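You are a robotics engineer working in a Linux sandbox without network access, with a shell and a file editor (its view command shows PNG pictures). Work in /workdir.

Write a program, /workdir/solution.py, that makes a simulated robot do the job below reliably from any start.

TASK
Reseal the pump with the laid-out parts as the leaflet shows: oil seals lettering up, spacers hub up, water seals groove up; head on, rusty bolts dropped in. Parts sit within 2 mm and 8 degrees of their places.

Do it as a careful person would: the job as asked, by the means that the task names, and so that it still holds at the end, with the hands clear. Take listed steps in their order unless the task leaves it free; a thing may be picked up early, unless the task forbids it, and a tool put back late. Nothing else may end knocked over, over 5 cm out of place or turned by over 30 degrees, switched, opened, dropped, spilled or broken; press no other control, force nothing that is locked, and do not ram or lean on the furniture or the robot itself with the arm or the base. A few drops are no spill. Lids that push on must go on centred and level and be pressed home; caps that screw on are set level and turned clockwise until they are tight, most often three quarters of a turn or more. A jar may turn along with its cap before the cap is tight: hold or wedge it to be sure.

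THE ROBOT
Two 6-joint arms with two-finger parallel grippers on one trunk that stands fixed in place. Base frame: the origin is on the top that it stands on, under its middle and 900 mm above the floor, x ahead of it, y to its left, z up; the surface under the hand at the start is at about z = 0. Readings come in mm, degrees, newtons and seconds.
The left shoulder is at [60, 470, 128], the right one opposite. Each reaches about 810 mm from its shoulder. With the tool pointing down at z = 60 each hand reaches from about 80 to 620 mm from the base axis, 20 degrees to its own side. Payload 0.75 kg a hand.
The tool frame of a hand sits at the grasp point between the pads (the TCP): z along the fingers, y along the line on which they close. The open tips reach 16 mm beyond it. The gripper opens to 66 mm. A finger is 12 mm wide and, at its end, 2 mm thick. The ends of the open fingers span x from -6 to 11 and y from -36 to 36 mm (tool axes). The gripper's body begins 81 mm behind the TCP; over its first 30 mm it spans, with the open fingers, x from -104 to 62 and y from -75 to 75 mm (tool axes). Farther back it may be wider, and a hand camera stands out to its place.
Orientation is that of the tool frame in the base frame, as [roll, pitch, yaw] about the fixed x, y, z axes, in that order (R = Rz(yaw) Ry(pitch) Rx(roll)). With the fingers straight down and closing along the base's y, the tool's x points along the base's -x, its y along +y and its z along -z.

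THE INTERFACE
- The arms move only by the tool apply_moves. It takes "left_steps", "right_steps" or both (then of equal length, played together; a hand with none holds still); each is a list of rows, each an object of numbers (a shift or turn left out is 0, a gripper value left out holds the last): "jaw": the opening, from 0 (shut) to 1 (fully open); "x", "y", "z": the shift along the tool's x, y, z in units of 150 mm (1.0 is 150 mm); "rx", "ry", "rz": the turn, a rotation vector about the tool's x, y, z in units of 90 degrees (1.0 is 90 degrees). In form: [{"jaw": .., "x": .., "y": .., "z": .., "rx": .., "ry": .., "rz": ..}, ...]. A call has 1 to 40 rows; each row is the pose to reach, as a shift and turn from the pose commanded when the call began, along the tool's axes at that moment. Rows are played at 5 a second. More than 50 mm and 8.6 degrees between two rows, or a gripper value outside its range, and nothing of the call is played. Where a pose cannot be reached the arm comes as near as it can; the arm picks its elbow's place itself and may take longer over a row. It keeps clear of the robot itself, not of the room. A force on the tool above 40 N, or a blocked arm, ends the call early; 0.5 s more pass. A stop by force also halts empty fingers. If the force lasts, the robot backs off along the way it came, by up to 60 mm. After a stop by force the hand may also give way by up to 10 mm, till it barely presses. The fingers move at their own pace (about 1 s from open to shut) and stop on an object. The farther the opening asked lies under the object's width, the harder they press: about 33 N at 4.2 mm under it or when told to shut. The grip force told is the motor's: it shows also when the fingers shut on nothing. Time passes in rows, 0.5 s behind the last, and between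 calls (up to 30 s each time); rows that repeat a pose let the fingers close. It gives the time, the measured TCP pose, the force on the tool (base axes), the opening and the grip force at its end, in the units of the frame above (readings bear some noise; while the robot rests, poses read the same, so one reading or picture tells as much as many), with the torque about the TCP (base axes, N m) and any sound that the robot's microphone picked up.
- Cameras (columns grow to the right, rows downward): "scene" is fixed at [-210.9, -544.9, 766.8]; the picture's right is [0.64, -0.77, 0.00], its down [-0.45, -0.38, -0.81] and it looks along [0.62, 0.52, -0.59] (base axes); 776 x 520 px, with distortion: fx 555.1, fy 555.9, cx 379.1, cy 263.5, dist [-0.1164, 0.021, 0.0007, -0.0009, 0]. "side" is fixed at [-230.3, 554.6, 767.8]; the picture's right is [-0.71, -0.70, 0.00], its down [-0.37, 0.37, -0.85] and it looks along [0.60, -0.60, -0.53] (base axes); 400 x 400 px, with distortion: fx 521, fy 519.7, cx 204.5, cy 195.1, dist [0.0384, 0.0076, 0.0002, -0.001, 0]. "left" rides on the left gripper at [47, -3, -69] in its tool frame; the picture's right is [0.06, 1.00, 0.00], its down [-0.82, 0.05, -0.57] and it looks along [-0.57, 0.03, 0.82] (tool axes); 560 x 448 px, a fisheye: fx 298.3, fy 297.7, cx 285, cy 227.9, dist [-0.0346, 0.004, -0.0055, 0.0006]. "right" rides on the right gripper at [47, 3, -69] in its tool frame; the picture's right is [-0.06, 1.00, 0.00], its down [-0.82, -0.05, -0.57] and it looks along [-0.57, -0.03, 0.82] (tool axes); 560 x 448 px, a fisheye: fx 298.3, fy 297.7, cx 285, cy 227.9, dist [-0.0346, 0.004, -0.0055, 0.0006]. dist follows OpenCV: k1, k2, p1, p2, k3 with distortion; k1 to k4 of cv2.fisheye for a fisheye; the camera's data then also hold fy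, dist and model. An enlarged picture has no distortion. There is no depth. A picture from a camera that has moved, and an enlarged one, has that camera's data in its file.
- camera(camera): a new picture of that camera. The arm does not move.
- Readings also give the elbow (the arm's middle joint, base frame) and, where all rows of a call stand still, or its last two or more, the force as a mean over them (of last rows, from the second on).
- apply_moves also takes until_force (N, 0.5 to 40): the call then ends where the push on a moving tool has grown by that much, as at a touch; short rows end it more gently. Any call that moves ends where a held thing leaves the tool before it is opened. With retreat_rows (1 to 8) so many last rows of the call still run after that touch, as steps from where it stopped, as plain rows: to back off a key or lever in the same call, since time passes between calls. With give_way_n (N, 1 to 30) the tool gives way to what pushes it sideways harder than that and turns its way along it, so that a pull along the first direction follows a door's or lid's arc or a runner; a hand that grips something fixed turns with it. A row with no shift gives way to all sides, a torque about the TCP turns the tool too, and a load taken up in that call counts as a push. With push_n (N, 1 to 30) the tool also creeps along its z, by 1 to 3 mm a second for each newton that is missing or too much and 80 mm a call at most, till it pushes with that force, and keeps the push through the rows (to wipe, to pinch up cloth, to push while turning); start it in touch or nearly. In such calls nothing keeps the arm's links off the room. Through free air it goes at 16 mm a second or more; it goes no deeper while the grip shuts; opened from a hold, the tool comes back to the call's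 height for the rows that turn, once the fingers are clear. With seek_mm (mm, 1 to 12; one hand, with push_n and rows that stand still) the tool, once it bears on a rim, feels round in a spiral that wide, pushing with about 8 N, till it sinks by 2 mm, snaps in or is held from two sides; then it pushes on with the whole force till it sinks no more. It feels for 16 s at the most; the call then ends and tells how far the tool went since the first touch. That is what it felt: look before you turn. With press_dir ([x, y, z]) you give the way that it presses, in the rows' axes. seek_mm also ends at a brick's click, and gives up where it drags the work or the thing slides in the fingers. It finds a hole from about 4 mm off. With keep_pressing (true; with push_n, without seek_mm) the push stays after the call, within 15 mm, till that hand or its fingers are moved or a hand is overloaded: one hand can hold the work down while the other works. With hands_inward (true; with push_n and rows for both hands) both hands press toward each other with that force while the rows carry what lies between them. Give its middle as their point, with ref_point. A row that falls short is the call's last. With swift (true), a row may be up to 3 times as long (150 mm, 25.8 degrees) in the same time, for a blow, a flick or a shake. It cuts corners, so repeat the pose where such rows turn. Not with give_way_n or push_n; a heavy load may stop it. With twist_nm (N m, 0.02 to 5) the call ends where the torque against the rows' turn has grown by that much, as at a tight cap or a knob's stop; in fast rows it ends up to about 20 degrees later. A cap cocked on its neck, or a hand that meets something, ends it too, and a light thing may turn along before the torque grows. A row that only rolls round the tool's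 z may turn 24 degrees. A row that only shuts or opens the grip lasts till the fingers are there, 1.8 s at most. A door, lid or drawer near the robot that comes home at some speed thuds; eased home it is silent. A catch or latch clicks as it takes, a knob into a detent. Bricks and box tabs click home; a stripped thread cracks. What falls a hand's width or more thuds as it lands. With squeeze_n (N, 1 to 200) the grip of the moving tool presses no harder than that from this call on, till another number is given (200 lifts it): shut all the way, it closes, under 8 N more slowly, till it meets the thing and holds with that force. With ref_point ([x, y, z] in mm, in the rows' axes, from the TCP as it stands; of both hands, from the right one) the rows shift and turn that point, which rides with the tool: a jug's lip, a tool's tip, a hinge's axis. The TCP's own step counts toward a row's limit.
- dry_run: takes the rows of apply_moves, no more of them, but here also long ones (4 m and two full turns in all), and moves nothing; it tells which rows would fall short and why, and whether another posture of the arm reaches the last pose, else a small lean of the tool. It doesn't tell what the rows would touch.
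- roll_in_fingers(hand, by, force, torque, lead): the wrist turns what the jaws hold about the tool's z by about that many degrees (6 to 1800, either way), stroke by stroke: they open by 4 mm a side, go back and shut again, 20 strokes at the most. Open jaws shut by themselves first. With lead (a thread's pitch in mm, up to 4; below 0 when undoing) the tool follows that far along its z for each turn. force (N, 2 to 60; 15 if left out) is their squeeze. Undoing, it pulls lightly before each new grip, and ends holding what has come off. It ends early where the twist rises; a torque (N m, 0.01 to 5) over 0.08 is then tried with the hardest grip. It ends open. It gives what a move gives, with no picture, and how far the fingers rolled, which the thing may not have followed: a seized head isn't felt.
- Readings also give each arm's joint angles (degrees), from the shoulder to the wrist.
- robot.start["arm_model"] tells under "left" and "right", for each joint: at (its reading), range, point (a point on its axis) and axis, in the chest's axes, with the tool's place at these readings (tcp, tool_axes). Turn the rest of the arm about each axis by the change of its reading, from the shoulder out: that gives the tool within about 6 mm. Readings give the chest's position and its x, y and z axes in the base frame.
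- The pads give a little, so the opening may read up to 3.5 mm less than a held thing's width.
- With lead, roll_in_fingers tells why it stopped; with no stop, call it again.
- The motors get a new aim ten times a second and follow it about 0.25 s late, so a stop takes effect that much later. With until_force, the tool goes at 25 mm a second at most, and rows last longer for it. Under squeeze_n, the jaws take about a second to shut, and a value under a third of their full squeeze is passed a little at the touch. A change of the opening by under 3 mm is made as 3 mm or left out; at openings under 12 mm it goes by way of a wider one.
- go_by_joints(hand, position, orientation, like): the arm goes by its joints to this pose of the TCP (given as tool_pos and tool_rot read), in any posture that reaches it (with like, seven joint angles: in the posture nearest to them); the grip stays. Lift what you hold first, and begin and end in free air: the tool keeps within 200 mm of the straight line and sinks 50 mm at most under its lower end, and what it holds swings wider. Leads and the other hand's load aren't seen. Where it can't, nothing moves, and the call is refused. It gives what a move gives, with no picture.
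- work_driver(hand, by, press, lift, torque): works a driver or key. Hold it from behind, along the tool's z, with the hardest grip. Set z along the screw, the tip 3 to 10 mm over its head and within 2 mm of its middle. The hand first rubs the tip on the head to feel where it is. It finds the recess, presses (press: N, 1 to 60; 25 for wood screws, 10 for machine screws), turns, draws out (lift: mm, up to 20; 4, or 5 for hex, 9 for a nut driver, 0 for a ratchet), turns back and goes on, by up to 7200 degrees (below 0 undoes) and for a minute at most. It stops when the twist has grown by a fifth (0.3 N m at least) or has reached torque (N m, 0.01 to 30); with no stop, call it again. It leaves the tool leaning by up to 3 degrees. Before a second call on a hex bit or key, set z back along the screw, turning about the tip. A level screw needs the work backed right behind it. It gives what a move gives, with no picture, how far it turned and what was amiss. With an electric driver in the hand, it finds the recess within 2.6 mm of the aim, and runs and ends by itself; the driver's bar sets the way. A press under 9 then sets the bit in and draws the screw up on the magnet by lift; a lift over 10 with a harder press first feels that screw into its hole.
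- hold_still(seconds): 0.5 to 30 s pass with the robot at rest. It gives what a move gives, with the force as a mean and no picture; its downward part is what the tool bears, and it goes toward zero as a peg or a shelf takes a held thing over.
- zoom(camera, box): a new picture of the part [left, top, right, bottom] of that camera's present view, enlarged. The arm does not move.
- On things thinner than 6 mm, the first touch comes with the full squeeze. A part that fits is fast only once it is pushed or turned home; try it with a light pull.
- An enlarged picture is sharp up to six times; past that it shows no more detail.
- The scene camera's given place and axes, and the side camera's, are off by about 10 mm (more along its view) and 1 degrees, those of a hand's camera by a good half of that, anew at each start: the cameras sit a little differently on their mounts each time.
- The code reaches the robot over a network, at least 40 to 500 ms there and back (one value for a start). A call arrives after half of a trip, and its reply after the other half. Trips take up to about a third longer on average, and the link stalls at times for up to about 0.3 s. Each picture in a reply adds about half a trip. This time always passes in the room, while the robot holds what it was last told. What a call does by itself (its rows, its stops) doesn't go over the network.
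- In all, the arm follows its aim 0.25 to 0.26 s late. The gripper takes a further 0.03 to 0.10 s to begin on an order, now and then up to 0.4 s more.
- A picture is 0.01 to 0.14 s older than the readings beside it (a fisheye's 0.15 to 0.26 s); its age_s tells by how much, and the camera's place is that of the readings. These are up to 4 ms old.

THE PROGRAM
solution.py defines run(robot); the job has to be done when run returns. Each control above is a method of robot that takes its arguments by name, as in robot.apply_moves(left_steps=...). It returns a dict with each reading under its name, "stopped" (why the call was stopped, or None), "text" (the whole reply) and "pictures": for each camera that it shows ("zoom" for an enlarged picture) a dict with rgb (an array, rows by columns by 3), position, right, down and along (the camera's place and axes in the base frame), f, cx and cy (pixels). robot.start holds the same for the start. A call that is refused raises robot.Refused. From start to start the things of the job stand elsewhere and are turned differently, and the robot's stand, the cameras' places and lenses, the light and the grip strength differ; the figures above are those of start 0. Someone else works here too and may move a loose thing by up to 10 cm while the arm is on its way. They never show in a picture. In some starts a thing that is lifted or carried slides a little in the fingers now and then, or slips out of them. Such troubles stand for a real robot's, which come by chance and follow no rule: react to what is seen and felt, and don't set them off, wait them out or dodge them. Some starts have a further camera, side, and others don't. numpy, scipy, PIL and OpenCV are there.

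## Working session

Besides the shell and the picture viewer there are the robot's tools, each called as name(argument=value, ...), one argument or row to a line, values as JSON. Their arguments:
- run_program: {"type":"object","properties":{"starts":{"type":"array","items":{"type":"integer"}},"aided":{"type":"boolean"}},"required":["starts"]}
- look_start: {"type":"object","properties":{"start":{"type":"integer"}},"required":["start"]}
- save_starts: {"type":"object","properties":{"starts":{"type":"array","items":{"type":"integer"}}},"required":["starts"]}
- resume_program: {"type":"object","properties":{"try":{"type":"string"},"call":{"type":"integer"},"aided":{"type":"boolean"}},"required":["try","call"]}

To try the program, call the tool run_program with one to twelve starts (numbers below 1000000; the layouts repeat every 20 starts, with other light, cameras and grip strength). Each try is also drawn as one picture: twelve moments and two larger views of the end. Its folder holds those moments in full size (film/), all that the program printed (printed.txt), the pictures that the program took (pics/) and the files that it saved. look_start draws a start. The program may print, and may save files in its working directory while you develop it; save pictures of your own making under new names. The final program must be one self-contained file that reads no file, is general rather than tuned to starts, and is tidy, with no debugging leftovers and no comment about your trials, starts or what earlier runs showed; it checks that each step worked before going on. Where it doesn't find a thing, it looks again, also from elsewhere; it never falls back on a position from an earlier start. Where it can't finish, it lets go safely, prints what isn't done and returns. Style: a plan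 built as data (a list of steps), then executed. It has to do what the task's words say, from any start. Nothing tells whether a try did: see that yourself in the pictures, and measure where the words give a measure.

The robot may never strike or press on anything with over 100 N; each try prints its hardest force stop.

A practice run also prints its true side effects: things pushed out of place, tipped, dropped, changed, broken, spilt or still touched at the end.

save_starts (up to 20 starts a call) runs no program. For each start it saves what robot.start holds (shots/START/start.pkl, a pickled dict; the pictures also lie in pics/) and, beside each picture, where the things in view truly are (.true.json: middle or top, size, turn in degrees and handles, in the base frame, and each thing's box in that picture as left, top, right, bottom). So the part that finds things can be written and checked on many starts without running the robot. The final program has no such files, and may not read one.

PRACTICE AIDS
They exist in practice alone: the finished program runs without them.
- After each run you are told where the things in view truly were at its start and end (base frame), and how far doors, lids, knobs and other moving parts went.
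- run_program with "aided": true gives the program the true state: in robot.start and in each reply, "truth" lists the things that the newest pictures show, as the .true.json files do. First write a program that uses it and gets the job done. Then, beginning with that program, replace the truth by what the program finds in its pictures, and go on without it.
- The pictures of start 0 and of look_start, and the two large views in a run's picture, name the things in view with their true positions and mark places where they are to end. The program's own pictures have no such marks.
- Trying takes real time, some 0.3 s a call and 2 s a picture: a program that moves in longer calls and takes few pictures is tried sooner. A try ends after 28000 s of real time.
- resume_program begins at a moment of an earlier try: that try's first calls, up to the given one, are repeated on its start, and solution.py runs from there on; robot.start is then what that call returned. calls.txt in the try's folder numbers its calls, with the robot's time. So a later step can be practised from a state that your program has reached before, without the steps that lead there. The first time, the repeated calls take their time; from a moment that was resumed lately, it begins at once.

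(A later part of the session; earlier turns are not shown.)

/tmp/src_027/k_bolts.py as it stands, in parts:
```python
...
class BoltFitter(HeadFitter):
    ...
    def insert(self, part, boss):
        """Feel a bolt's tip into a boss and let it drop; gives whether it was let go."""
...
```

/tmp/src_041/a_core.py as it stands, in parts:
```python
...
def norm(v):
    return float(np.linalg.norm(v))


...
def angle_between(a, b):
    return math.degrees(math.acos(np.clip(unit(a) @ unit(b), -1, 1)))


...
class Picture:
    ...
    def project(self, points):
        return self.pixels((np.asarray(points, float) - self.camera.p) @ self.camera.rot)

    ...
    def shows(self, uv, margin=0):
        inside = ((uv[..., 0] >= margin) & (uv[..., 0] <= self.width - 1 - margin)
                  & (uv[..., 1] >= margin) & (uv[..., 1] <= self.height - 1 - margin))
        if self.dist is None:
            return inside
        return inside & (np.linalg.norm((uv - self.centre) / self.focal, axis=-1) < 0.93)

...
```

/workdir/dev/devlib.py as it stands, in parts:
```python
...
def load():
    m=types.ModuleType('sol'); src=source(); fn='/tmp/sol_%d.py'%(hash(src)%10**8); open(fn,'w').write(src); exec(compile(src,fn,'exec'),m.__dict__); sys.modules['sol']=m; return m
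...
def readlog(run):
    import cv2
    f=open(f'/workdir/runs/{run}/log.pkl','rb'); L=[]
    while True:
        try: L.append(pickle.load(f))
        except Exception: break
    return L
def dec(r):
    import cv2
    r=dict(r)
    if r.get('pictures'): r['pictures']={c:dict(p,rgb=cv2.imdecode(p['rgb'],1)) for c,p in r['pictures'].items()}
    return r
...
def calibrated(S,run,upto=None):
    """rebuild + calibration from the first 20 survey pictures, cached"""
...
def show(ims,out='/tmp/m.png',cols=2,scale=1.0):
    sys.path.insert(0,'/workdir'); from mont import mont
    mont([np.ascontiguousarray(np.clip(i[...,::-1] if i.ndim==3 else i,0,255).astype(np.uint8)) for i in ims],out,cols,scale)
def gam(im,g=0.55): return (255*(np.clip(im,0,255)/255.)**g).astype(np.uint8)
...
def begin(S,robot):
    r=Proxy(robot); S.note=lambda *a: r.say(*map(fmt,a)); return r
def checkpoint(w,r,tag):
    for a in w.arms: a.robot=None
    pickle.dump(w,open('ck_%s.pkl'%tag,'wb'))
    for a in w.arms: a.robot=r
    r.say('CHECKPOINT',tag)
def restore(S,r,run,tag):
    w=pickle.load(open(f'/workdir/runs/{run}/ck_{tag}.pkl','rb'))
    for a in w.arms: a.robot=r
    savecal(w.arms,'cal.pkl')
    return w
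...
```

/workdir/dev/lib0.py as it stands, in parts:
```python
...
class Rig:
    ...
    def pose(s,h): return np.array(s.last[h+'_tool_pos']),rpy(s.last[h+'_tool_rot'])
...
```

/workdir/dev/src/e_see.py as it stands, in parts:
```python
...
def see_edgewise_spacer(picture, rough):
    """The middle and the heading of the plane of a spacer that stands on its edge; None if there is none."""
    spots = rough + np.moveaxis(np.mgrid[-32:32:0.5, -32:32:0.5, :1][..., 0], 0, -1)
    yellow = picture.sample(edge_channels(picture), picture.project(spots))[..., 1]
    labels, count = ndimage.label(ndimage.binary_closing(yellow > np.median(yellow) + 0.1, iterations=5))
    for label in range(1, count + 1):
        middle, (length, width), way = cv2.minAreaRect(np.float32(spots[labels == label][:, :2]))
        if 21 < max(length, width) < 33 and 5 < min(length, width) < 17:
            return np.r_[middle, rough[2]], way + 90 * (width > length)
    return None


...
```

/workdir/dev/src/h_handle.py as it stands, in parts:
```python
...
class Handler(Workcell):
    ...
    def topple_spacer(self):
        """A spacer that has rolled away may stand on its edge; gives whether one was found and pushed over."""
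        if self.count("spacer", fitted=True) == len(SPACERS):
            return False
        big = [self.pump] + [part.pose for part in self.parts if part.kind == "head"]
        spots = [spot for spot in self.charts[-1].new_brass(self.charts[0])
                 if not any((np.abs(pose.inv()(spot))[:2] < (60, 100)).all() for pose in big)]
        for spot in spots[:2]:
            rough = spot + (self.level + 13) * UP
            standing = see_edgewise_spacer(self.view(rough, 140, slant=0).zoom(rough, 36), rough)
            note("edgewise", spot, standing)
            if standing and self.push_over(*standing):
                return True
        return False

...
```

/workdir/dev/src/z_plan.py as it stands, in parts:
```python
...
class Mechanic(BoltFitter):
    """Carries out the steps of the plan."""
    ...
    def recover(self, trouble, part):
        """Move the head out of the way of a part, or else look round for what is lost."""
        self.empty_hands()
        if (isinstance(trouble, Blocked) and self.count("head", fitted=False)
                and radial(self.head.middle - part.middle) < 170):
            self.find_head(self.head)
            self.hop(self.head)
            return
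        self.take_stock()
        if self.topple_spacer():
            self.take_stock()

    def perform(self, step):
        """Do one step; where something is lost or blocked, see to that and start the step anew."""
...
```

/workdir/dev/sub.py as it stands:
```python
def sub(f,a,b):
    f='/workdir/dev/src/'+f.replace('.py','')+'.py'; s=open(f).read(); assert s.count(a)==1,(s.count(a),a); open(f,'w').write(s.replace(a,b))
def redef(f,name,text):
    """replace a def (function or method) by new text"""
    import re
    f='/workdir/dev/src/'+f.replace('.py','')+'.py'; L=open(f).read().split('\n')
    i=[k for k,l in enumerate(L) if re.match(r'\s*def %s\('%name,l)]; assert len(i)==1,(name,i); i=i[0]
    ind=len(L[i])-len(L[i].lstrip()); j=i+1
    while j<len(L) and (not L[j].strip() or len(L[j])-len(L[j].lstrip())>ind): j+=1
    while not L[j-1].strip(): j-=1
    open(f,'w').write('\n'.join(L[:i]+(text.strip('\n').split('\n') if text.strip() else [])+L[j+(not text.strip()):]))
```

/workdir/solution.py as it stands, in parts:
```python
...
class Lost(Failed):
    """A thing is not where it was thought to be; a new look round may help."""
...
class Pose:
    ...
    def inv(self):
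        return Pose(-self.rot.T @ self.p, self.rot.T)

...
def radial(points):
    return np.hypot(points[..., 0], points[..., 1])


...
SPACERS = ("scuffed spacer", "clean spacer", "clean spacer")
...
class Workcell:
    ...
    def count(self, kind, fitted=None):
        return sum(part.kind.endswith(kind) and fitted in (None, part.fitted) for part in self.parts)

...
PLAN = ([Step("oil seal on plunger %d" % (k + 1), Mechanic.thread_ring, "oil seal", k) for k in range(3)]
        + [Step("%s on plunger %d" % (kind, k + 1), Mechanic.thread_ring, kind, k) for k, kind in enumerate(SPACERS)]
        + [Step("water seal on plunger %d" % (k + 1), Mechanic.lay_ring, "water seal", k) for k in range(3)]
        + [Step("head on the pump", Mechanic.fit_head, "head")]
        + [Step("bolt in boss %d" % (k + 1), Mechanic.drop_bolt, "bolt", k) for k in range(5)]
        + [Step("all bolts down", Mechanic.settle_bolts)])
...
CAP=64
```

```bash
cd /workdir; tail -60 runs/041_start80/out.txt | cut -c1-260; cat dev/src/d_map.py dev/src/f_bench.py
```

```text
[212] relocate clean spacer [289.16  23.52   0.37] [ 0.16 -0.48  1.46] 0.35 0.86 False
[216] down [-0.81  1.08  0.28] left -150 0 0
[219] hold clean spacer [ 3.39  0.41 19.27] [ 0.48 -0.09 -0.  ] 0.13 0.77 jaw 17.80
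[221] hold clean spacer [ 3.39  0.3  19.34] [-0.   -0.11  0.06] 0.73 0.76 jaw 17.80
[221] plunger 1 [ 0.17 -0.26 14.82] 1.00
[225] hold clean spacer [ 3.31  0.33 19.44] [-0.08  0.03  0.11] 0.32 0.74 jaw 17.80
[225] hooked [-0.46  0.16 -9.29] [-0.81  0.13 -9.29] 0.36 [-0.30 0.40 3.20]
[226] seat [-0.48 -0.2  -0.97] [2.50 -2.70 9.50]
[230] RESULT clean spacer 1 [-0.79 -0.14 -0.32] tilt 0.25 2 0.88
[230] === STEP clean spacer on plunger 3 t 556 real 772
[232] relocate clean spacer [439.9   26.14  -0.76] [1.9  0.14 0.34] 0.31 0.86 False
[236] down [-1.39  1.75  0.28] left -50 -10 0
[239] hold clean spacer [ 3.33  0.33 20.28] [ 0.09 -0.17 -0.14] 0.42 0.80 jaw 17.60
[240] STOPPED stopped in row 15 (left hand): the held thing left the tool; the commanded pose is now the measured one
[243] LOST the clean spacer has slipped out of the fingers
[285] spacers [[0.44 [633.   -8.   -1.1]]]
[285] stock [[oil seal [390.19 207.13  82.91]] [oil seal [390.49 176.44  85.02]] [oil seal [390.05 237.22  82.83]] [clean spacer [389.66 207.54  88.73]] [scuffed spacer [390.34 177.51  88.35]] [head [548.5 -29.5  22.9]] [water seal [491.26  49.14   1.32]] [wat
[285] LOST no hand can take the clean spacer
[287] head [550.72 -31.42  -2.17] [ 2.22 -1.92 -1.07] 81.48 0.97 20.40 [0.96 1.00 0.00 0.00 0.00 0.94 0.98]
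[287] hop right 38 44 -50 [ 45.27  53.09  43.54 -14.41  60.79  54.43]
[293] round tower [ 0.01 -2.31 -0.44]
[296] took head right 27.00 [-0.42  0.81 -0.73] 24.50 723.00
[297] lifted 40.42 [ 45.12  53.05  35.75 -12.98  67.87  51.49] [-20.10 -21.70 -14.40] 25.00
[300] swung [155.84 125.35  48.35] [ 89.17  51.92  36.23 -25.68  86.57  98.84] [0.60 -4.70 -11.80] 25.00
[301] STOPPED stopped in row 3 (right hand): the force on the tool passed its limit at 40 N (the readings are from after the stop); the commanded pose is now the measured one
[303] set down 40.75 [ 89.36  52.24  37.24 -25.08  85.99  99.26] [0.50 14.80 -12.80] 25.00 742.90
[304] set down 5.97 [ 89.58  52.8   43.1  -26.26  79.69 102.17] [-0.90 -5.50 2.10] 25.00 746.60
[305] set down 4.92 [ 89.63  52.82  43.51 -26.91  78.29 101.72] [-1.30 15.90 4.40] 25.40 748.60
[308] LOST no hand can take the clean spacer
[311] head [151.52 130.04   0.47] [-1.81 -0.69  2.64] 73.74 0.98 46.47 [1.00 1.00 1.00 1.00 1.00 0.97 0.99]
[311] hop left 26 4 50 [ 82.59   5.99 118.99 -18.51  50.84  73.5 ]
[316] round tower [ 0.09 -1.09 -0.15]
[318] took head left 25.40 [-0.17 -0.42  0.33] 24.70 779.90
[319] lifted 29.04 [ 82.76   5.97 112.6  -17.68  56.32  71.55] [-1.60 12.50 -11.30] 25.40
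[321] swung [173.06 153.63  30.57] [ 78.7    5.98 112.4  -17.06  67.35 120.44] [0.30 -3.80 -13.20] 25.40
[322] set down 5.92 [ 78.92   8.19 114.79 -18.21  61.98 121.63] [-2.70 3.60 15.70] 25.40 792.10
[323] set down 4.57 [ 78.96   8.33 114.92 -18.78  60.95 121.63] [-3.10 2.00 16.10] 25.60 794.10
[326] LOST no hand can take the clean spacer
[326] FAILED Traceback (most recent call last):
  File "solution.py", line 2723, in perform
    try: plain_perform(w,step)
         ~~~~~~~~~~~~~^^^^^^^^
  File "solution.py", line 2664, in perform
    raise trouble
  File "solution.py", line 2657, in perform
    step.action(self, part, step.place)
    ~~~~~~~~~~~^^^^^^^^^^^^^^^^^^^^^^^^
  File "solution.py", line 2083, in thread_ring
    self.take_aim(part, index, 11, np.arange(13.5, 22.6 if attempt else 15.1, 0.75))
    ~~~~~~~~~~~~~^^^^^^^^^^^^^^^^^^^^^^^^^^^^^^^^^^^^^^^^^^^^^^^^^^^^^^^^^^^^^^^^^^^
  File "solution.py", line 2019, in take_aim
    self.fetch(part)
    ~~~~~~~~~~^^^^^^
  File "solution.py", line 1973, in fetch
    grasp, axis, upturned = self.choose_grasp(part, moves), part.pose.rot[:, 2], part.upturned
                            ~~~~~~~~~~~~~~~~~^^^^^^^^^^^^^
  File "solution.py", line 1967, in choose_grasp
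    raise Blocked("no hand can take the %s" % part.kind)
<run_path>.Blocked: no hand can take the clean spacer

# ---------------------------------------------------------------- the map of the bench

def peaks(score, least, apart):
    """Indices of the local maxima of a score, the best first."""
    tops = np.argwhere((score == ndimage.maximum_filter(score, 5)) & (score > least))
    kept = []
    for top in tops[np.argsort(-score[tuple(tops.T)])][:400]:
        if all(norm(top - other) > apart for other in kept):
            kept.append(top)
    return kept


def shifted_image(image, offset):
    """The image's values at each pixel plus an offset (row, column)."""
    move = np.float32([[1, 0, -offset[1]], [0, 1, -offset[0]]])
    return cv2.warpAffine(image, move, image.shape[::-1], borderMode=cv2.BORDER_REPLICATE)


def round_about(image, radius, rank):
    """Of 16 values on a circle round each pixel, the one of this rank."""
    values = np.array([shifted_image(image, radius * spoke) for spoke in spokes(16)])
    return np.partition(values, rank, axis=0)[rank]


def box_kernel(half_length, half_width, yaw, reach):
    x, y = np.mgrid[-reach:reach + 1, -reach:reach + 1]
    along, across = (np.dstack([x, y]) @ rot_z(yaw)[:2, :2]).transpose(2, 0, 1)
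    return np.float32(np.clip(half_length + 0.5 - np.abs(along), 0, 1) * np.clip(half_width + 0.5 - np.abs(across), 0, 1))


class Map:
    """The bench top from above, a pixel a millimetre, as the median of hand-camera pictures."""

    LOW, HIGH = vec(70, -400), vec(680, 480)

    def __init__(self, pictures, z=3.0, low=LOW, high=HIGH):
        self.low = np.floor(low)
        x, y = np.mgrid[self.low[0]:high[0], self.low[1]:high[1]]
        grid = np.dstack([x, y, np.full_like(x, z)])
        layers = np.full((len(pictures),) + x.shape + (3,), np.inf, np.float16)
        self.views = np.zeros(x.shape, int)
        for layer, picture in zip(layers, pictures):
            uv, sight = picture.project(grid), grid - picture.camera.p
            seen = (picture.shows(uv) & (unit(sight)[..., 2] < -0.6)
                    & (picture.sample(picture.arm.open_view, uv) > 0))
            if seen.sum() > 500:
                values = np.log(picture.sample(picture.rgb, uv)[seen] + 8.0)
                layer[seen] = values - np.median(values, 0)
                self.views += seen
        layers.sort(0)
        middle = [np.take_along_axis(layers, k[None, ..., None], 0)[0].astype(np.float32)
                  for k in (np.maximum(self.views - 1, 0) // 2, self.views // 2)]
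        self.colour = np.nan_to_num(np.mean(middle, 0), posinf=0)
        self.dark = -self.colour.mean(2)
        self.yellow = cv2.GaussianBlur(self.colour[..., 1] - self.colour[..., 2], (0, 0), 1)

    def place(self, index):
        return np.r_[self.low + index, 0]

    def rings(self, image, wall, outside, least):
        score = round_about(image, wall, 3) - round_about(image, outside, 9)
        return [(self.place(i), score[tuple(i)]) for i in peaks(score, least, 14)]

    def seals(self):
        """Places and scores of what may be seals, the likeliest first."""
        return self.rings(cv2.GaussianBlur(self.dark, (0, 0), 0.8), 8.2, 13.5, 0.3)

    def spacers(self):
        return self.rings(self.yellow, 10.0, 17.0, 0.08)

    def new_brass(self, earlier):
        """Places of small brass things that an earlier map does not show."""
        new = cv2.GaussianBlur(self.yellow - np.maximum(ndimage.maximum_filter(earlier.yellow, 7), 0), (0, 0), 3)
        return [self.place(i) for i in peaks(new - np.maximum(round_about(new, 24, 12), 0), 0.1, 30)]

    def bolts(self):
        """Middles, scores and headings of short, dark, rusty bars."""
        dark = cv2.GaussianBlur(self.dark, (0, 0), 1.0)
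        rust = cv2.GaussianBlur(self.colour[..., 0] - self.colour[..., 2], (0, 0), 1.0)
        best, way = np.zeros_like(dark), np.zeros_like(dark)
        for yaw in range(0, 180, 6):
            along, across = rot_z(yaw).T[:2]
            ridge = dark - np.maximum(shifted_image(dark, 8 * across), shifted_image(dark, -8 * across))
            line = np.sort([shifted_image(ridge, s * along) for s in np.linspace(-16, 16, 9)], 0)[:6].mean(0)
            beyond = np.maximum(*(np.minimum(shifted_image(ridge, 25 * s), shifted_image(ridge, 31 * s))
                                  for s in (along, -along)))
            red = np.mean([shifted_image(rust, s * along) for s in np.linspace(-16, 16, 9)], 0)
            score = (line - 0.7 * np.maximum(beyond, 0)) * np.clip(red / 0.12, 0, 1)
            way[score > best] = yaw
            best = np.maximum(best, score)
        return [(self.place(i), best[tuple(i)], self.thick_end(i, way[tuple(i)])) for i in peaks(best, 0.25, 18)]

    def thick_end(self, index, yaw):
        """Of a heading and its opposite, the one toward which a bar ends thicker."""
        def thickness(way):
            flanks = [index + rot_z(way)[:2, :2] @ spot for spot in product(range(12, 22), (-5, -4, 4, 5))]
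            return ndimage.map_coordinates(self.dark, np.transpose(flanks), order=1).sum()

        return max(yaw, yaw + 180, key=thickness)

    def rectangle(self, image, length, width, yaws):
        """Middle, heading and score of the rectangle that stands out most from what is round it."""
        small, best = cv2.resize(image, None, fx=0.5, fy=0.5, interpolation=cv2.INTER_AREA), (None, 0, 0)
        reach = int(math.hypot(length, width) / 4) + 8
        for yaw in yaws:
            inner, outer = (box_kernel(length / 4 + k, width / 4 + k, yaw, reach) for k in (0, 5))
            score = cv2.filter2D(small, -1, inner / inner.sum() - (outer - inner) / (outer - inner).sum(),
                                 borderType=cv2.BORDER_CONSTANT)
            top = np.unravel_index(score.argmax(), score.shape)
            if score[top] > best[2]:
                best = (self.place(2 * np.array(top) + 0.5), yaw, float(score[top]))
        return best

    def head(self):
        return self.rectangle(np.clip(self.yellow, 0, 0.3) / 0.3, 58, 132, range(-90, 90, 3))

    def pump(self):
        return self.rectangle(np.clip(self.dark - 0.25, 0, 0.4) / 0.4, 130, 190, range(-30, 31, 3))

    def taken(self):
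        """Where something other than the bare top shows; stains have no sharp edges."""
        smooth, window = cv2.GaussianBlur(self.colour, (0, 0), 1.0), np.ones((5, 5))
        edges = (cv2.dilate(smooth, window) - cv2.erode(smooth, window)).max(2) > 0.3
        edges &= ndimage.minimum_filter(self.views, 9) > 0
        odd = (np.ptp(smooth, axis=2) > 0.25) | (self.dark > 0.8) | (self.dark < -0.38)
        solid = ndimage.binary_propagation(edges, mask=edges | odd) | (self.views == 0)
        solid = ndimage.binary_fill_holes(ndimage.binary_closing(solid, iterations=2, border_value=1))
        return ndimage.binary_opening(ndimage.binary_erosion(solid, border_value=1), border_value=1)
# ---------------------------------------------------------------- what stands on the bench

TRUNK_ROOM = 50.0  # round the robot's own trunk
PUMP_HEIGHT = 81.0
PUMP_BOXES = [(-66, 66, -97, 97, 14), (-45, 45, -68, 68, 82), (-8, 8, -38, 38, 103), (-50, 50, 68, 135, 100)]
HEAD_BOXES = [(-30, 30, -67, 67, 25), (-10, 10, -67, 67, 48), (-11, 11, -42, 42, 58)]


class Part:
    """A loose part: where it lies, or how a hand holds it."""

    def __init__(self, kind, pose, upturned=False):
        self.kind, self.pose, self.upturned = kind, pose, upturned
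        self.fitted = False
        self.hold = self.first_hold = None

    @property
    def shape(self):
        shape = "spacer" if self.kind.endswith("spacer") else self.kind
        return "upturned " + shape if self.upturned else shape

    @property
    def middle(self):
        return middle_of(self.kind, self.pose)


def disc(radius):
    return cv2.getStructuringElement(cv2.MORPH_ELLIPSE, (2 * radius + 1, 2 * radius + 1))


def finger_points(jaw):
    """Points on the fingers, in the tool's frame."""
    return np.array([TIP + (x * (6 + 0.15 * back), side * (jaw / 2 + out * min(2 + 0.5 * back, 38)), -back)
                     for back in (0, 4, 9, 16, 25, 36, 50, 65, 80) for x in (-1, -0.5, 0, 0.5, 1)
                     for side in (-1, 1) for out in (0, 1)])


BODY = np.array([(x, y, z) for x in np.linspace(-62, 62, 7) for y in np.linspace(-75, 75, 8) for z in (-81, -125)]
                + [(x, y, z) for x in (-104, -83) for y in (-30, -10, 10, 30) for z in (-81, -125)]
                + [(x, y, z) for x in (30, 50, 70) for y in (-22, 0, 22) for z in (-64, -90)]
                + [(45 * x, 45 * y, z) for x, y, _ in spokes(8) for z in (-160, -200)], float)


class Bench:
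    """A map of heights: the pump, the parts and all else that the survey showed."""

    def __init__(self, chart, pump, parts):
        self.low, self.pump, self.parts = chart.low, pump, parts
        self.clutter = np.zeros(chart.dark.shape, np.float32)
        known = cv2.dilate(np.uint8(self.heights() > 0), disc(3))
        brass = cv2.dilate(known, disc(25)) & cv2.dilate(np.uint8(chart.yellow > 0.08), disc(3))
        taken = cv2.morphologyEx(np.uint8(chart.taken()) & ~(known | brass), cv2.MORPH_OPEN, disc(1))
        broad = taken & cv2.dilate(cv2.morphologyEx(taken, cv2.MORPH_OPEN, disc(16)), disc(8))
        rim = np.ones_like(taken)
        rim[1:-35, 1:-1] = chart.views[1:-35, 1:-1] == 0
        self.clutter += np.maximum(7 * taken, 19 * broad)
        self.clutter[(rim & taken) > 0] = 100

    def draw_boxes(self, heights, pose, boxes, foot):
        for x0, x1, y0, y1, top in sorted(boxes, key=lambda box: box[4]):
            corners = pose([(x0, y0, 0), (x1, y0, 0), (x1, y1, 0), (x0, y1, 0)])[:, :2] - self.low
            cv2.fillConvexPoly(heights, np.int32(np.round(corners[:, ::-1])), float(foot + top))

    def heights(self, but=None):
        heights = self.clutter.copy()
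        self.draw_boxes(heights, self.pump, PUMP_BOXES, 0)
        for part in self.parts:
            if part is but or part.hold is not None:
                continue
            if part.kind == "head":
                self.draw_boxes(heights, part.pose, HEAD_BOXES, part.pose.p[2])
                continue
            ends = part.pose(np.outer((0, -34) if part.kind == "bolt" else (0, 0), UP))
            width, top = {"bolt": (9, 5), "spacer": (26, 8)}.get(part.kind.split()[-1], (21, 5))
            layer = np.zeros_like(heights)
            cv2.line(layer, *np.int32(np.round(ends[:, 1::-1] - self.low[::-1])).tolist(), float(ends[0, 2] + top), width)
            heights = np.maximum(heights, layer)
        return heights

    def under(self, image, points):
        """A map's values under these points."""
        index = np.clip(np.round(points[..., :2] - self.low).astype(int), 0, np.array(image.shape) - 1)
        return image[index[..., 0], index[..., 1]]

    def room(self, but=None):
        """How far each spot lies from the nearest thing and from the map's edge."""
        return ndimage.distance_transform_edt(np.pad(self.heights(but)[1:-1, 1:-1] == 0, 1))


class Clearance:
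    """Judges poses of a hand against the heights on the bench."""

    def __init__(self, bench, jaw, but=None):
        self.under, self.heights = bench.under, bench.heights(but)
        self.near = cv2.dilate(self.heights, disc(3))
        self.wide = cv2.dilate(self.heights, disc(10))
        self.fingers = finger_points(jaw)

    def clear(self, points, gap):
        return bool((points[:, 2] > self.under(self.wide, points) + gap).all() and radial(points).min() > TRUNK_ROOM)

    def cost(self, pose):
        """Grows as the fingers come near small things; infinite if the hand would strike something."""
        fingers, body = pose(self.fingers), pose(BODY)
        near = self.under(self.near, fingers)
        if not self.clear(body, 5) or ((near > 12) & (near > fingers[:, 2])).any():
            return math.inf
        height = np.maximum(fingers[:, 2], 0.1)
        return 3.0 * (self.under(self.heights, fingers) > height).sum() + 0.7 * (near > height).sum()

    def passes(self, poses, load):
        """Whether the hand, and these points of its load, can swing through these poses."""
        return self.clear(np.concatenate([pose(np.r_[self.fingers, BODY, load]) for pose in poses]), 12)

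    def shows(self, camera, point):
        """Whether nothing stands between a camera and the neighbourhood of a point."""
        sight = point + np.linspace(0.1, 0.9, 25)[:, None] * (camera - point)
        return bool((self.under(self.wide, sight) < np.maximum(sight[:, 2], 15)).all())
```

```bash
cd /workdir; cat > /tmp/t11.py <<'EOF'
import sys; sys.path.insert(0,'/workdir/dev')
from devlib import *
import os
S=load(); S.note=lambda *a:None
run='041_start80'
L=readlog(run)
class Replay:
    def __init__(s): s.start=dec(L[0][2]); s.n=0; s.Refused=KeyError
    def __getattr__(s,name):
        def f(**k):
            s.n+=1; nm,kk,r=L[s.n]
            assert nm==name,(s.n,nm,name)
            return dec(r)
        return f
    def say(s,*a): print(*a)
r=Replay(); w=S.Mechanic(r)
plain=S.Mechanic.recover
def recover(s,trouble,part):
    if trouble:
        print('at',r.n,trouble); os.chdir('/workdir/runs/'+run); checkpoint(s,r,'slip'); raise SystemExit
    plain(s,trouble,part)
S.Mechanic.recover=recover
t=time.time()
for st in S.PLAN:
    w.perform(st); print(st.name,r.n,time.time()-t,flush=True)
EOF
timeout 560 python /tmp/t11.py > /tmp/t11.out 2>&1 &
cat > /tmp/t12.py <<'EOF'
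import sys; sys.path.insert(0,'/workdir/dev')
from devlib import *
import cv2
S=load(); S.note=lambda *a:None
L,arms,P=calibrated(S,'041_start80')
ims=[]
for p in P:
    if p.dist is not None and 243<p.n<=285:
        rough=np.array([526,193,12.])
        uv=p.project(rough[None])[0]
        if p.shows(uv[None])[0]:
            d=p.camera.p-rough
            res=S.see_edgewise_spacer(p,rough)
            print(p.n,p.arm.hand,'dist %.0f slant %.0f'%(np.linalg.norm(d),S.angle_between(d,S.UP)),res)
            u,v=np.int32(uv); im=np.pad(gam(p.rgb),((50,50),(50,50),(0,0)))[v:v+100,u:u+100]
            ims.append(cv2.resize(im,None,fx=3,fy=3,interpolation=cv2.INTER_CUBIC))
show(ims,cols=4)
EOF
python /tmp/t12.py; wait; cat /tmp/t11.out
```

```text
252 right dist 491 slant 62 None
254 right dist 454 slant 62 None
256 right dist 396 slant 61 None
260 right dist 548 slant 60 None
262 right dist 572 slant 56 None
264 right dist 573 slant 56 None
267 left dist 360 slant 34 (array([521.75, 192.25,  12.  ]), 180.0)
269 left dist 329 slant 52 None
271 left dist 422 slant 48 (array([521.74, 190.93,  12.  ]), 20.556045532226562)
273 left dist 417 slant 56 (array([526.26, 192.63,  12.  ]), 12.094757080078125)
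277 left dist 292 slant 49 None
279 left dist 253 slant 32 (array([521.46, 192.43,  12.  ]), 14.03624439239502)
281 left dist 313 slant 27 (array([522.15, 192.32,  12.  ]), 173.6598129272461)
283 left dist 354 slant 25 (array([522.25, 192.25,  12.  ]), 0.0)
285 left dist 386 slant 34 None
oil seal on plunger 1 86 23.52045965194702
oil seal on plunger 2 110 24.4354407787323
oil seal on plunger 3 170 26.780834674835205
scuffed spacer on plunger 1 210 30.191425561904907
clean spacer on plunger 2 230 32.53862977027893
clean spacer on plunger 3: the clean spacer has slipped out of the fingers.
at 243 the clean spacer has slipped out of the fingers
CHECKPOINT slip
```

View /tmp/m.png

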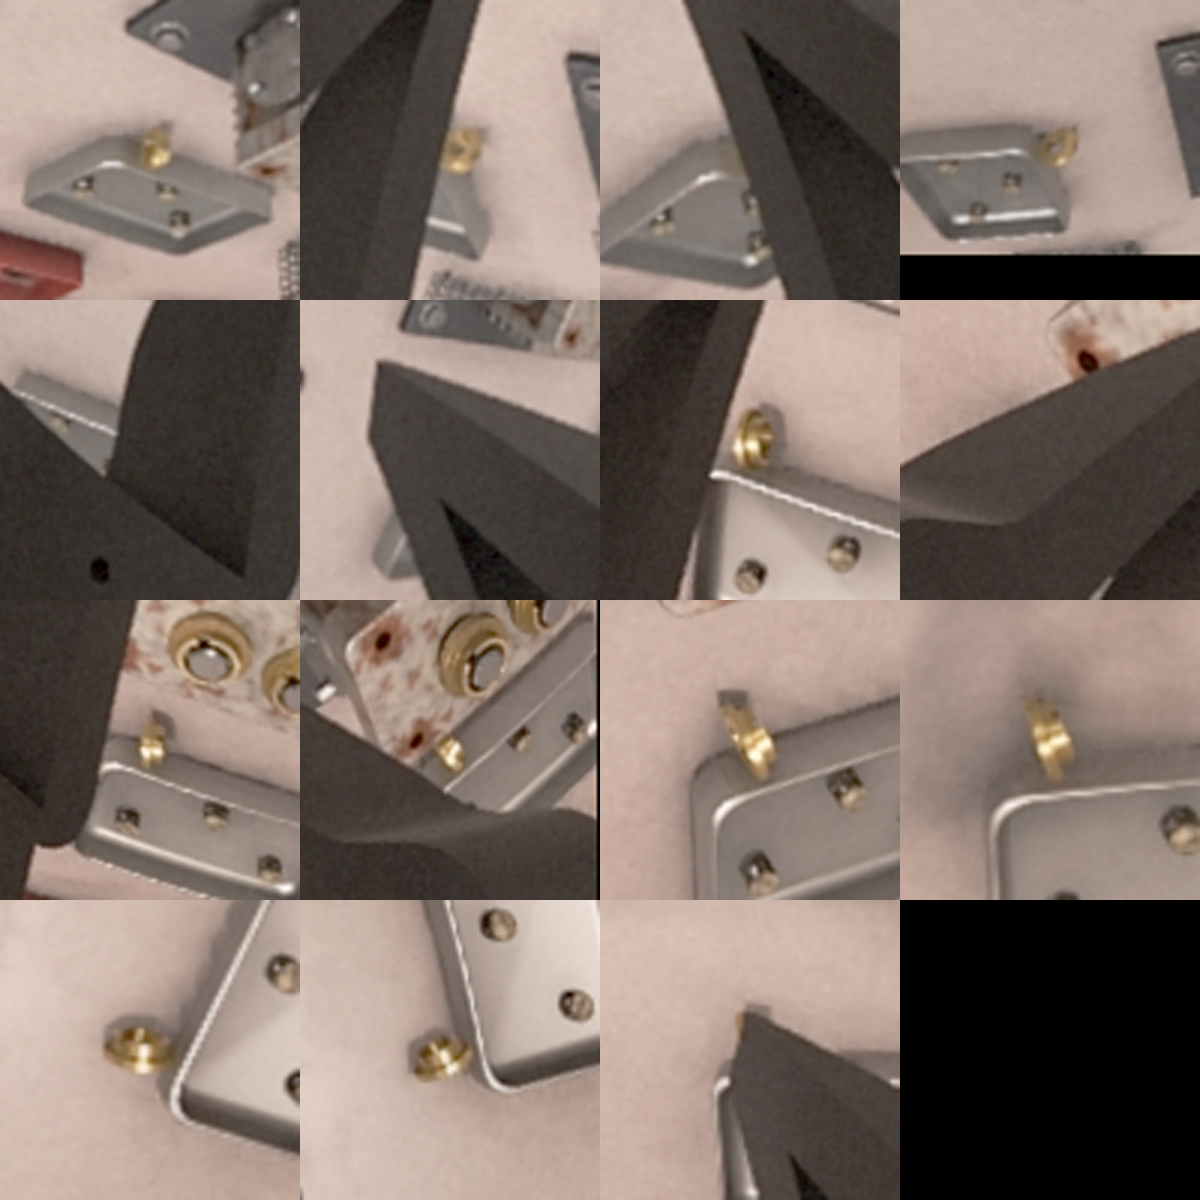

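```bash
cd /workdir; python - <<'EOF'
import sys; sys.path.insert(0,'dev')
from sub import *
sub('e_see',"if 21 < max(length, width) < 33 and 5 < min(length, width) < 17:","if 21 < max(length, width) < 33 and 5 < min(length, width) < 17 and norm(middle - rough[:2]) < 14:")
EOF
cp solution.py /tmp/sol_041_logged.py
cat > dev/exp16.py <<'EOF'
import sys; sys.path.insert(0,'/workdir/dev')
from devlib import *
import traceback
S=load()
from sol import *
note=lambda *a: S.note(*a)
def run(robot):
    t0=time.time(); r=begin(S,robot); r.deadline=t0+9*60; w=restore(S,r,'041_start80','slip')
    try:
        w.recover(S.Lost('slip'),None)
        checkpoint(w,r,'recovered')
        w.perform(PLAN[5]); print('OK')
    except TimeUp: note('TIME CAP'); print('T')
    except Exception: note(traceback.format_exc()); print('X')
    print('calls',r.n,'real %.0f'%(time.time()-t0))
EOF
cp dev/exp16.py solution.py; sed -n 238,248p runs/041_start80/calls.txt | cut -c1-150
```

```text
238 574.2 s apply_moves
239 574.6 s zoom
240 579.4 s apply_moves
241 580.6 s go_by_joints
242 581.8 s go_by_joints
243 583.6 s apply_moves
244 588.6 s apply_moves
245 592.6 s apply_moves
246 593.1 s camera
247 597.4 s apply_moves
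248 597.8 s camera
```

resume_program(
  try="041_start80",
  call=243,
)

```text
start 80: the program ran to its end; ended at 864 s after 112 calls; force stops 0; side effects: none; picture: runs/042_start80/film.png
truly, at the start (base frame, mm): oil seal middle [211.0, -197.0, 2.0], turned 63.0 degrees; oil seal middle [441.0, 84.0, 2.0], turned 178.0 degrees; oil seal middle [355.0, 98.0, 2.0], turned 126.0 degrees; clean brass spacer middle [289.0, 27.0, 4.0], turned -12.0 degrees; clean brass spacer middle [439.0, 29.0, 4.0], turned 81.0 degrees; scuffed brass spacer middle [371.0, -260.0, 4.0], turned -100.0 degrees; water seal middle [343.0, -88.0, 4.0], turned -48.0 degrees; water seal middle [491.0, 51.0, 3.0], turned 167.0 degrees; water seal middle [265.0, -181.0, 3.0], turned -9.0 degrees; brass pump head middle [550.0, -29.0, 24.0], turned -9.0 degrees; rusty bolt middle [423.0, -32.0, 4.0], turned -19.0 degrees; rusty bolt middle [350.0, 10.0, 4.0], turned 0.0 degrees; rusty bolt middle [278.0, -18.0, 4.0], turned -179.0 degrees; rusty bolt middle [223.0, 19.0, 4.0], turned -124.0 degrees; rusty bolt middle [215.0, -69.0, 4.0], turned -72.0 degrees; torn carton flap middle [364.0, -126.0, 7.0], turned to -0.0 degrees (shut 0.0, open 120.0)
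truly, at the end (base frame, mm): 
truly, parts that move: torn carton flap turns from 0 (shut) to 120 (open) degrees: -0 at the start, -0 to -0 on the way, -0 at the end; left pump plunger slides from -4 (shut) to 4 (open) mm: -0 at the start, -4.2 to -0 on the way, -4.2 at the end; right pump plunger slides from -4 (shut) to 4 (open) mm: -3.5 at the start, -4.2 to -3.5 on the way, -4.2 at the end; middle pump plunger slides from -4 (shut) to 4 (open) mm: 3.5 at the start, -4.2 to 3.5 on the way, -4.2 at the end; pump hand wheel turns from 0 (shut) to 360 (open) degrees: 0 at the start, 0 to 0 on the way, 0 at the end
T
calls 112 real 542
```

```bash
cd /workdir; cut -c1-330 runs/042_start80/out.txt; ls runs/042_start80 runs/042_start80/pics | head -70
```

```text
[42] spacers [[0.45 [633.   -8.   -1.1]]]
[42] stock [[oil seal [390.19 207.13  82.91]] [oil seal [390.49 176.44  85.02]] [oil seal [390.05 237.22  82.83]] [clean spacer [389.66 207.54  88.73]] [scuffed spacer [390.34 177.51  88.35]] [head [548.5 -29.5  22.9]] [water seal [491.26  49.14   1.32]] [water seal [ 265.88 -182.53    2.66]] [water seal [343.59 -89.73   4.35]] 
[44] edgewise [526. 193.   0.] [[521.91 193.65  11.9 ] 16.70]
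[47] pushed over left [0.69 0.62 0.83]
[90] spacers [[0.39 [517.  210.   -1.1]]]
[90] stock [[oil seal [390.19 207.13  82.91]] [oil seal [390.49 176.44  85.02]] [oil seal [390.05 237.22  82.83]] [clean spacer [389.66 207.54  88.73]] [scuffed spacer [390.34 177.51  88.35]] [head [548.5 -29.5  22.9]] [water seal [491.26  49.14   1.32]] [water seal [ 265.88 -182.53    2.66]] [water seal [343.59 -89.73   4.35]] 
[90] CHECKPOINT recovered
[92] relocate clean spacer [516.49 210.97  -2.16] [-0.51  0.97 -1.06] 0.22 0.82 True
[94] relocate clean spacer [516.6  210.92  -2.29] [ 0.11 -0.05 -0.13] 0.13 0.82 True
[98] down [-0.74 -0.22  0.33] left 0 0 0
[98] relaxed
[102] hold clean spacer [ 2.66  0.37 18.87] [-0.55 -0.13  0.77] 0.83 0.73 jaw 25.00
[104] put down [390.68  60.54  -1.1 ] [ 3.29 -0.49  1.16]
[109] relocate clean spacer [390.47  61.15  -0.81] [-0.21  0.61  0.29] 0.56 0.78 True
[112] down [-1.14  1.05 -0.08] right 10 -45 0
[112] TIME CAP
runs/042_start80:
cal.pkl
calls.txt
ck_recovered.pkl
film
film.png
log.pkl
out.txt
pics
printed.txt
solution.py

runs/042_start80/pics:
286_right.json
286_right.png
288_right.json
288_right.png
290_right.json
290_right.png
292_right.json
292_right.png
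295_right.json
295_right.png
297_right.json
297_right.png
299_right.json
299_right.png
301_right.json
301_right.png
303_right.json
303_right.png
305_right.json
305_right.png
308_left.json
308_left.png
311_left.json
311_left.png
313_left.json
313_left.png
315_left.json
315_left.png
317_left.json
317_left.png
319_left.json
319_left.png
321_left.json
321_left.png
323_left.json
323_left.png
326_left.json
326_left.png
328_left.json
328_left.png
330_zoom.json
330_zoom.png
338_right.json
338_right.png
340_right.json
340_right.png
342_right.json
342_right.png
344_right.json
344_right.png
346_right.json
346_right.png
348_right.json
348_right.png
350_right.json
350_right.png
352_right.json
```

```bash
cd /workdir; python - <<'EOF'
import sys; sys.path.insert(0,'dev')
from sub import *
sub('h_handle','''        if self.count("spacer", fitted=True) == len(SPACERS):
            return False
        big =''','''        big =''')
sub('h_handle','''                 if not any((np.abs(pose.inv()(spot))[:2] < (60, 100)).all() for pose in big)]''','''                 if any(radial(spot - arm.kin.shoulder) < 700 for arm in self.arms)
                 and not any((np.abs(pose.inv()(spot))[:2] < (60, 100)).all() for pose in big)]''')
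sub('z_plan','''        if self.topple_spacer():''','''        if part and part.kind.endswith("spacer") and self.topple_spacer():''')
EOF
python dev/build.py tidy; python dev/lint.py solution.py; rm -rf /tmp/src_043; cp -r dev/src /tmp/src_043; cp solution.py /tmp/sol_043_tidy.py
python - <<'EOF'
import tokenize,ast,re
src=open('/workdir/solution.py').read()
for t in tokenize.generate_tokens(open('/workdir/solution.py').readline):
    if t.type==tokenize.COMMENT and '-----' not in t.string: print(t.start[0],t.string)
print(re.findall(r'.*(?:open\(|pickle|truth|print\().*',src))
EOF
sed -n 1,30p solution.py
```

```text
2698 lines
unused const WAIST
unused const _
unused local boss_outline 981 {'picture'}
unused local pump_outline 1007 {'picture'}

268 # the middle of the fingers' ends, in the tool's frame
270 # N m a degree
372 # a stop changes the commands of both arms
671 # x, y toward the hand's own side, z, yaw toward that side, lean, sideways lean
883 # how far a plunger that is pushed in stands out of the pump
890 # from the middle of its head
891 # of a bolt's head above its boss when its tip is on the pump's top
893 # Rings as stacked tubes: the outer wall and the bore, each from (radius, z) up to (radius, z).
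1176 # degrees from straight above
1424 # round the robot's own trunk
1570 # -- moving about
1616 # -- the survey
1743 # A spacer is taken by its hub, the fingertips resting on its flange. A water seal is too soft for a
1744 # squeeze: the fingers are set a little under its width.
1751 # a ring that is taken at the one stands on its edge at the other
1753 # shares of a held part's outline
1832 # a finger stands on the hub: open wider and push the hub to the middle
1844 # the fingertips on the bench tell its depth in the picture
1848 # a finger that pressed on a small thing would flick it away as it closes
1930 # if it has swivelled, the bench turns it back
2006 # it lies the other way round
2021 # above the pump's top
2023 # The way of a ring onto a plunger's top: mm toward its low side, mm up, degrees of tilt.
2192 # the levels at which the fingers take a tower
2194 # the level at which the flats of a tower's plug begin
2195 # N; in a weaker grip the round tower slides through the fingers
2196 # Where the head is aimed on the pump, try after try: mm aside, degrees of twist.
2198 # N m with which the shoulder still lifts
2480 # Places of a bolt's tip at a boss: mm toward its low side, mm up, share of the tilt.
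2482 # Where the tip is set down, try after try: mm aside, mm short of the hole's middle, mm pressed.
['                print("%s: %s." % (step.name, new))', '        print("Stopped: %s. Not done: %s." % (trouble, ", ".join(step.name for step in steps)))', '        print("The hands could not stand clear: %s." % trouble)']
"""Reseal a three-plunger pump: oil seals, spacers, water seals, the head and its five bolts.

The hand cameras survey the bench and calibrate the arms. Each part is then measured in the fingers
together with its place, fitted by the left hand, and looked at before the next step of PLAN begins.
Lengths are in mm and angles in degrees.
"""

import math
from collections import namedtuple
from functools import partial
from itertools import product

import cv2
import numpy as np
from scipy import ndimage
from scipy.spatial.transform import Rotation

UP = np.array([0.0, 0.0, 1.0])
EX, EY = np.eye(3)[:2]
HANDS = ("left", "right")


class Failed(Exception):
    """A step could not be done."""


class Lost(Failed):
    """A thing is not where it was thought to be; a new look round may help."""
```

```bash
cd /workdir; python - <<'EOF'
import sys; sys.path.insert(0,'dev')
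from devlib import *
import importlib.util
spec=importlib.util.spec_from_file_location('sol','/workdir/solution.py'); S=importlib.util.module_from_spec(spec); spec.loader.exec_module(S)
L=readlog('041_start82')
class Replay:
    def __init__(s): s.start=dec(L[0][2]); s.n=0; s.Refused=KeyError
    def __getattr__(s,name):
        def f(**k):
            s.n+=1; nm,kk,r=L[s.n]
            assert nm==name,(s.n,nm,name)
            return dec(r)
        return f
r=Replay(); t=time.time(); S.run(r); print(r.n,len(L),time.time()-t)
EOF
```

```text
clean spacer on plunger 3: the clean spacer has slipped out of the fingers.
Stopped: (323, 'apply_moves', 'zoom'). Not done: clean spacer on plunger 3, water seal on plunger 1, water seal on plunger 2, water seal on plunger 3, head on the pump, bolt in boss 1, bolt in boss 2, bolt in boss 3, bolt in boss 4, bolt in boss 5, all bolts down.
325 950 33.28632068634033
```

```bash
cd /workdir; python - <<'EOF'
import sys; sys.path.insert(0,'dev')
from devlib import *
import importlib.util
spec=importlib.util.spec_from_file_location('sol','/workdir/solution.py'); S=importlib.util.module_from_spec(spec); spec.loader.exec_module(S)
L=readlog('041_start81')
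class Replay:
    def __init__(s): s.start=dec(L[0][2]); s.n=0; s.Refused=KeyError
    def __getattr__(s,name):
        def f(**k):
            s.n+=1; nm,kk,r=L[s.n]
            assert nm==name,(s.n,nm,name)
            return dec(r)
        return f
r=Replay(); t=time.time(); S.run(r); print(r.n,len(L),time.time()-t)
EOF
grep -n "WAIST" solution.py
```

```text
692 693 40.69763207435608
269:WAIST, SHOULDER, ELBOW, FOREARM, WRIST, ROLL = range(6)
```

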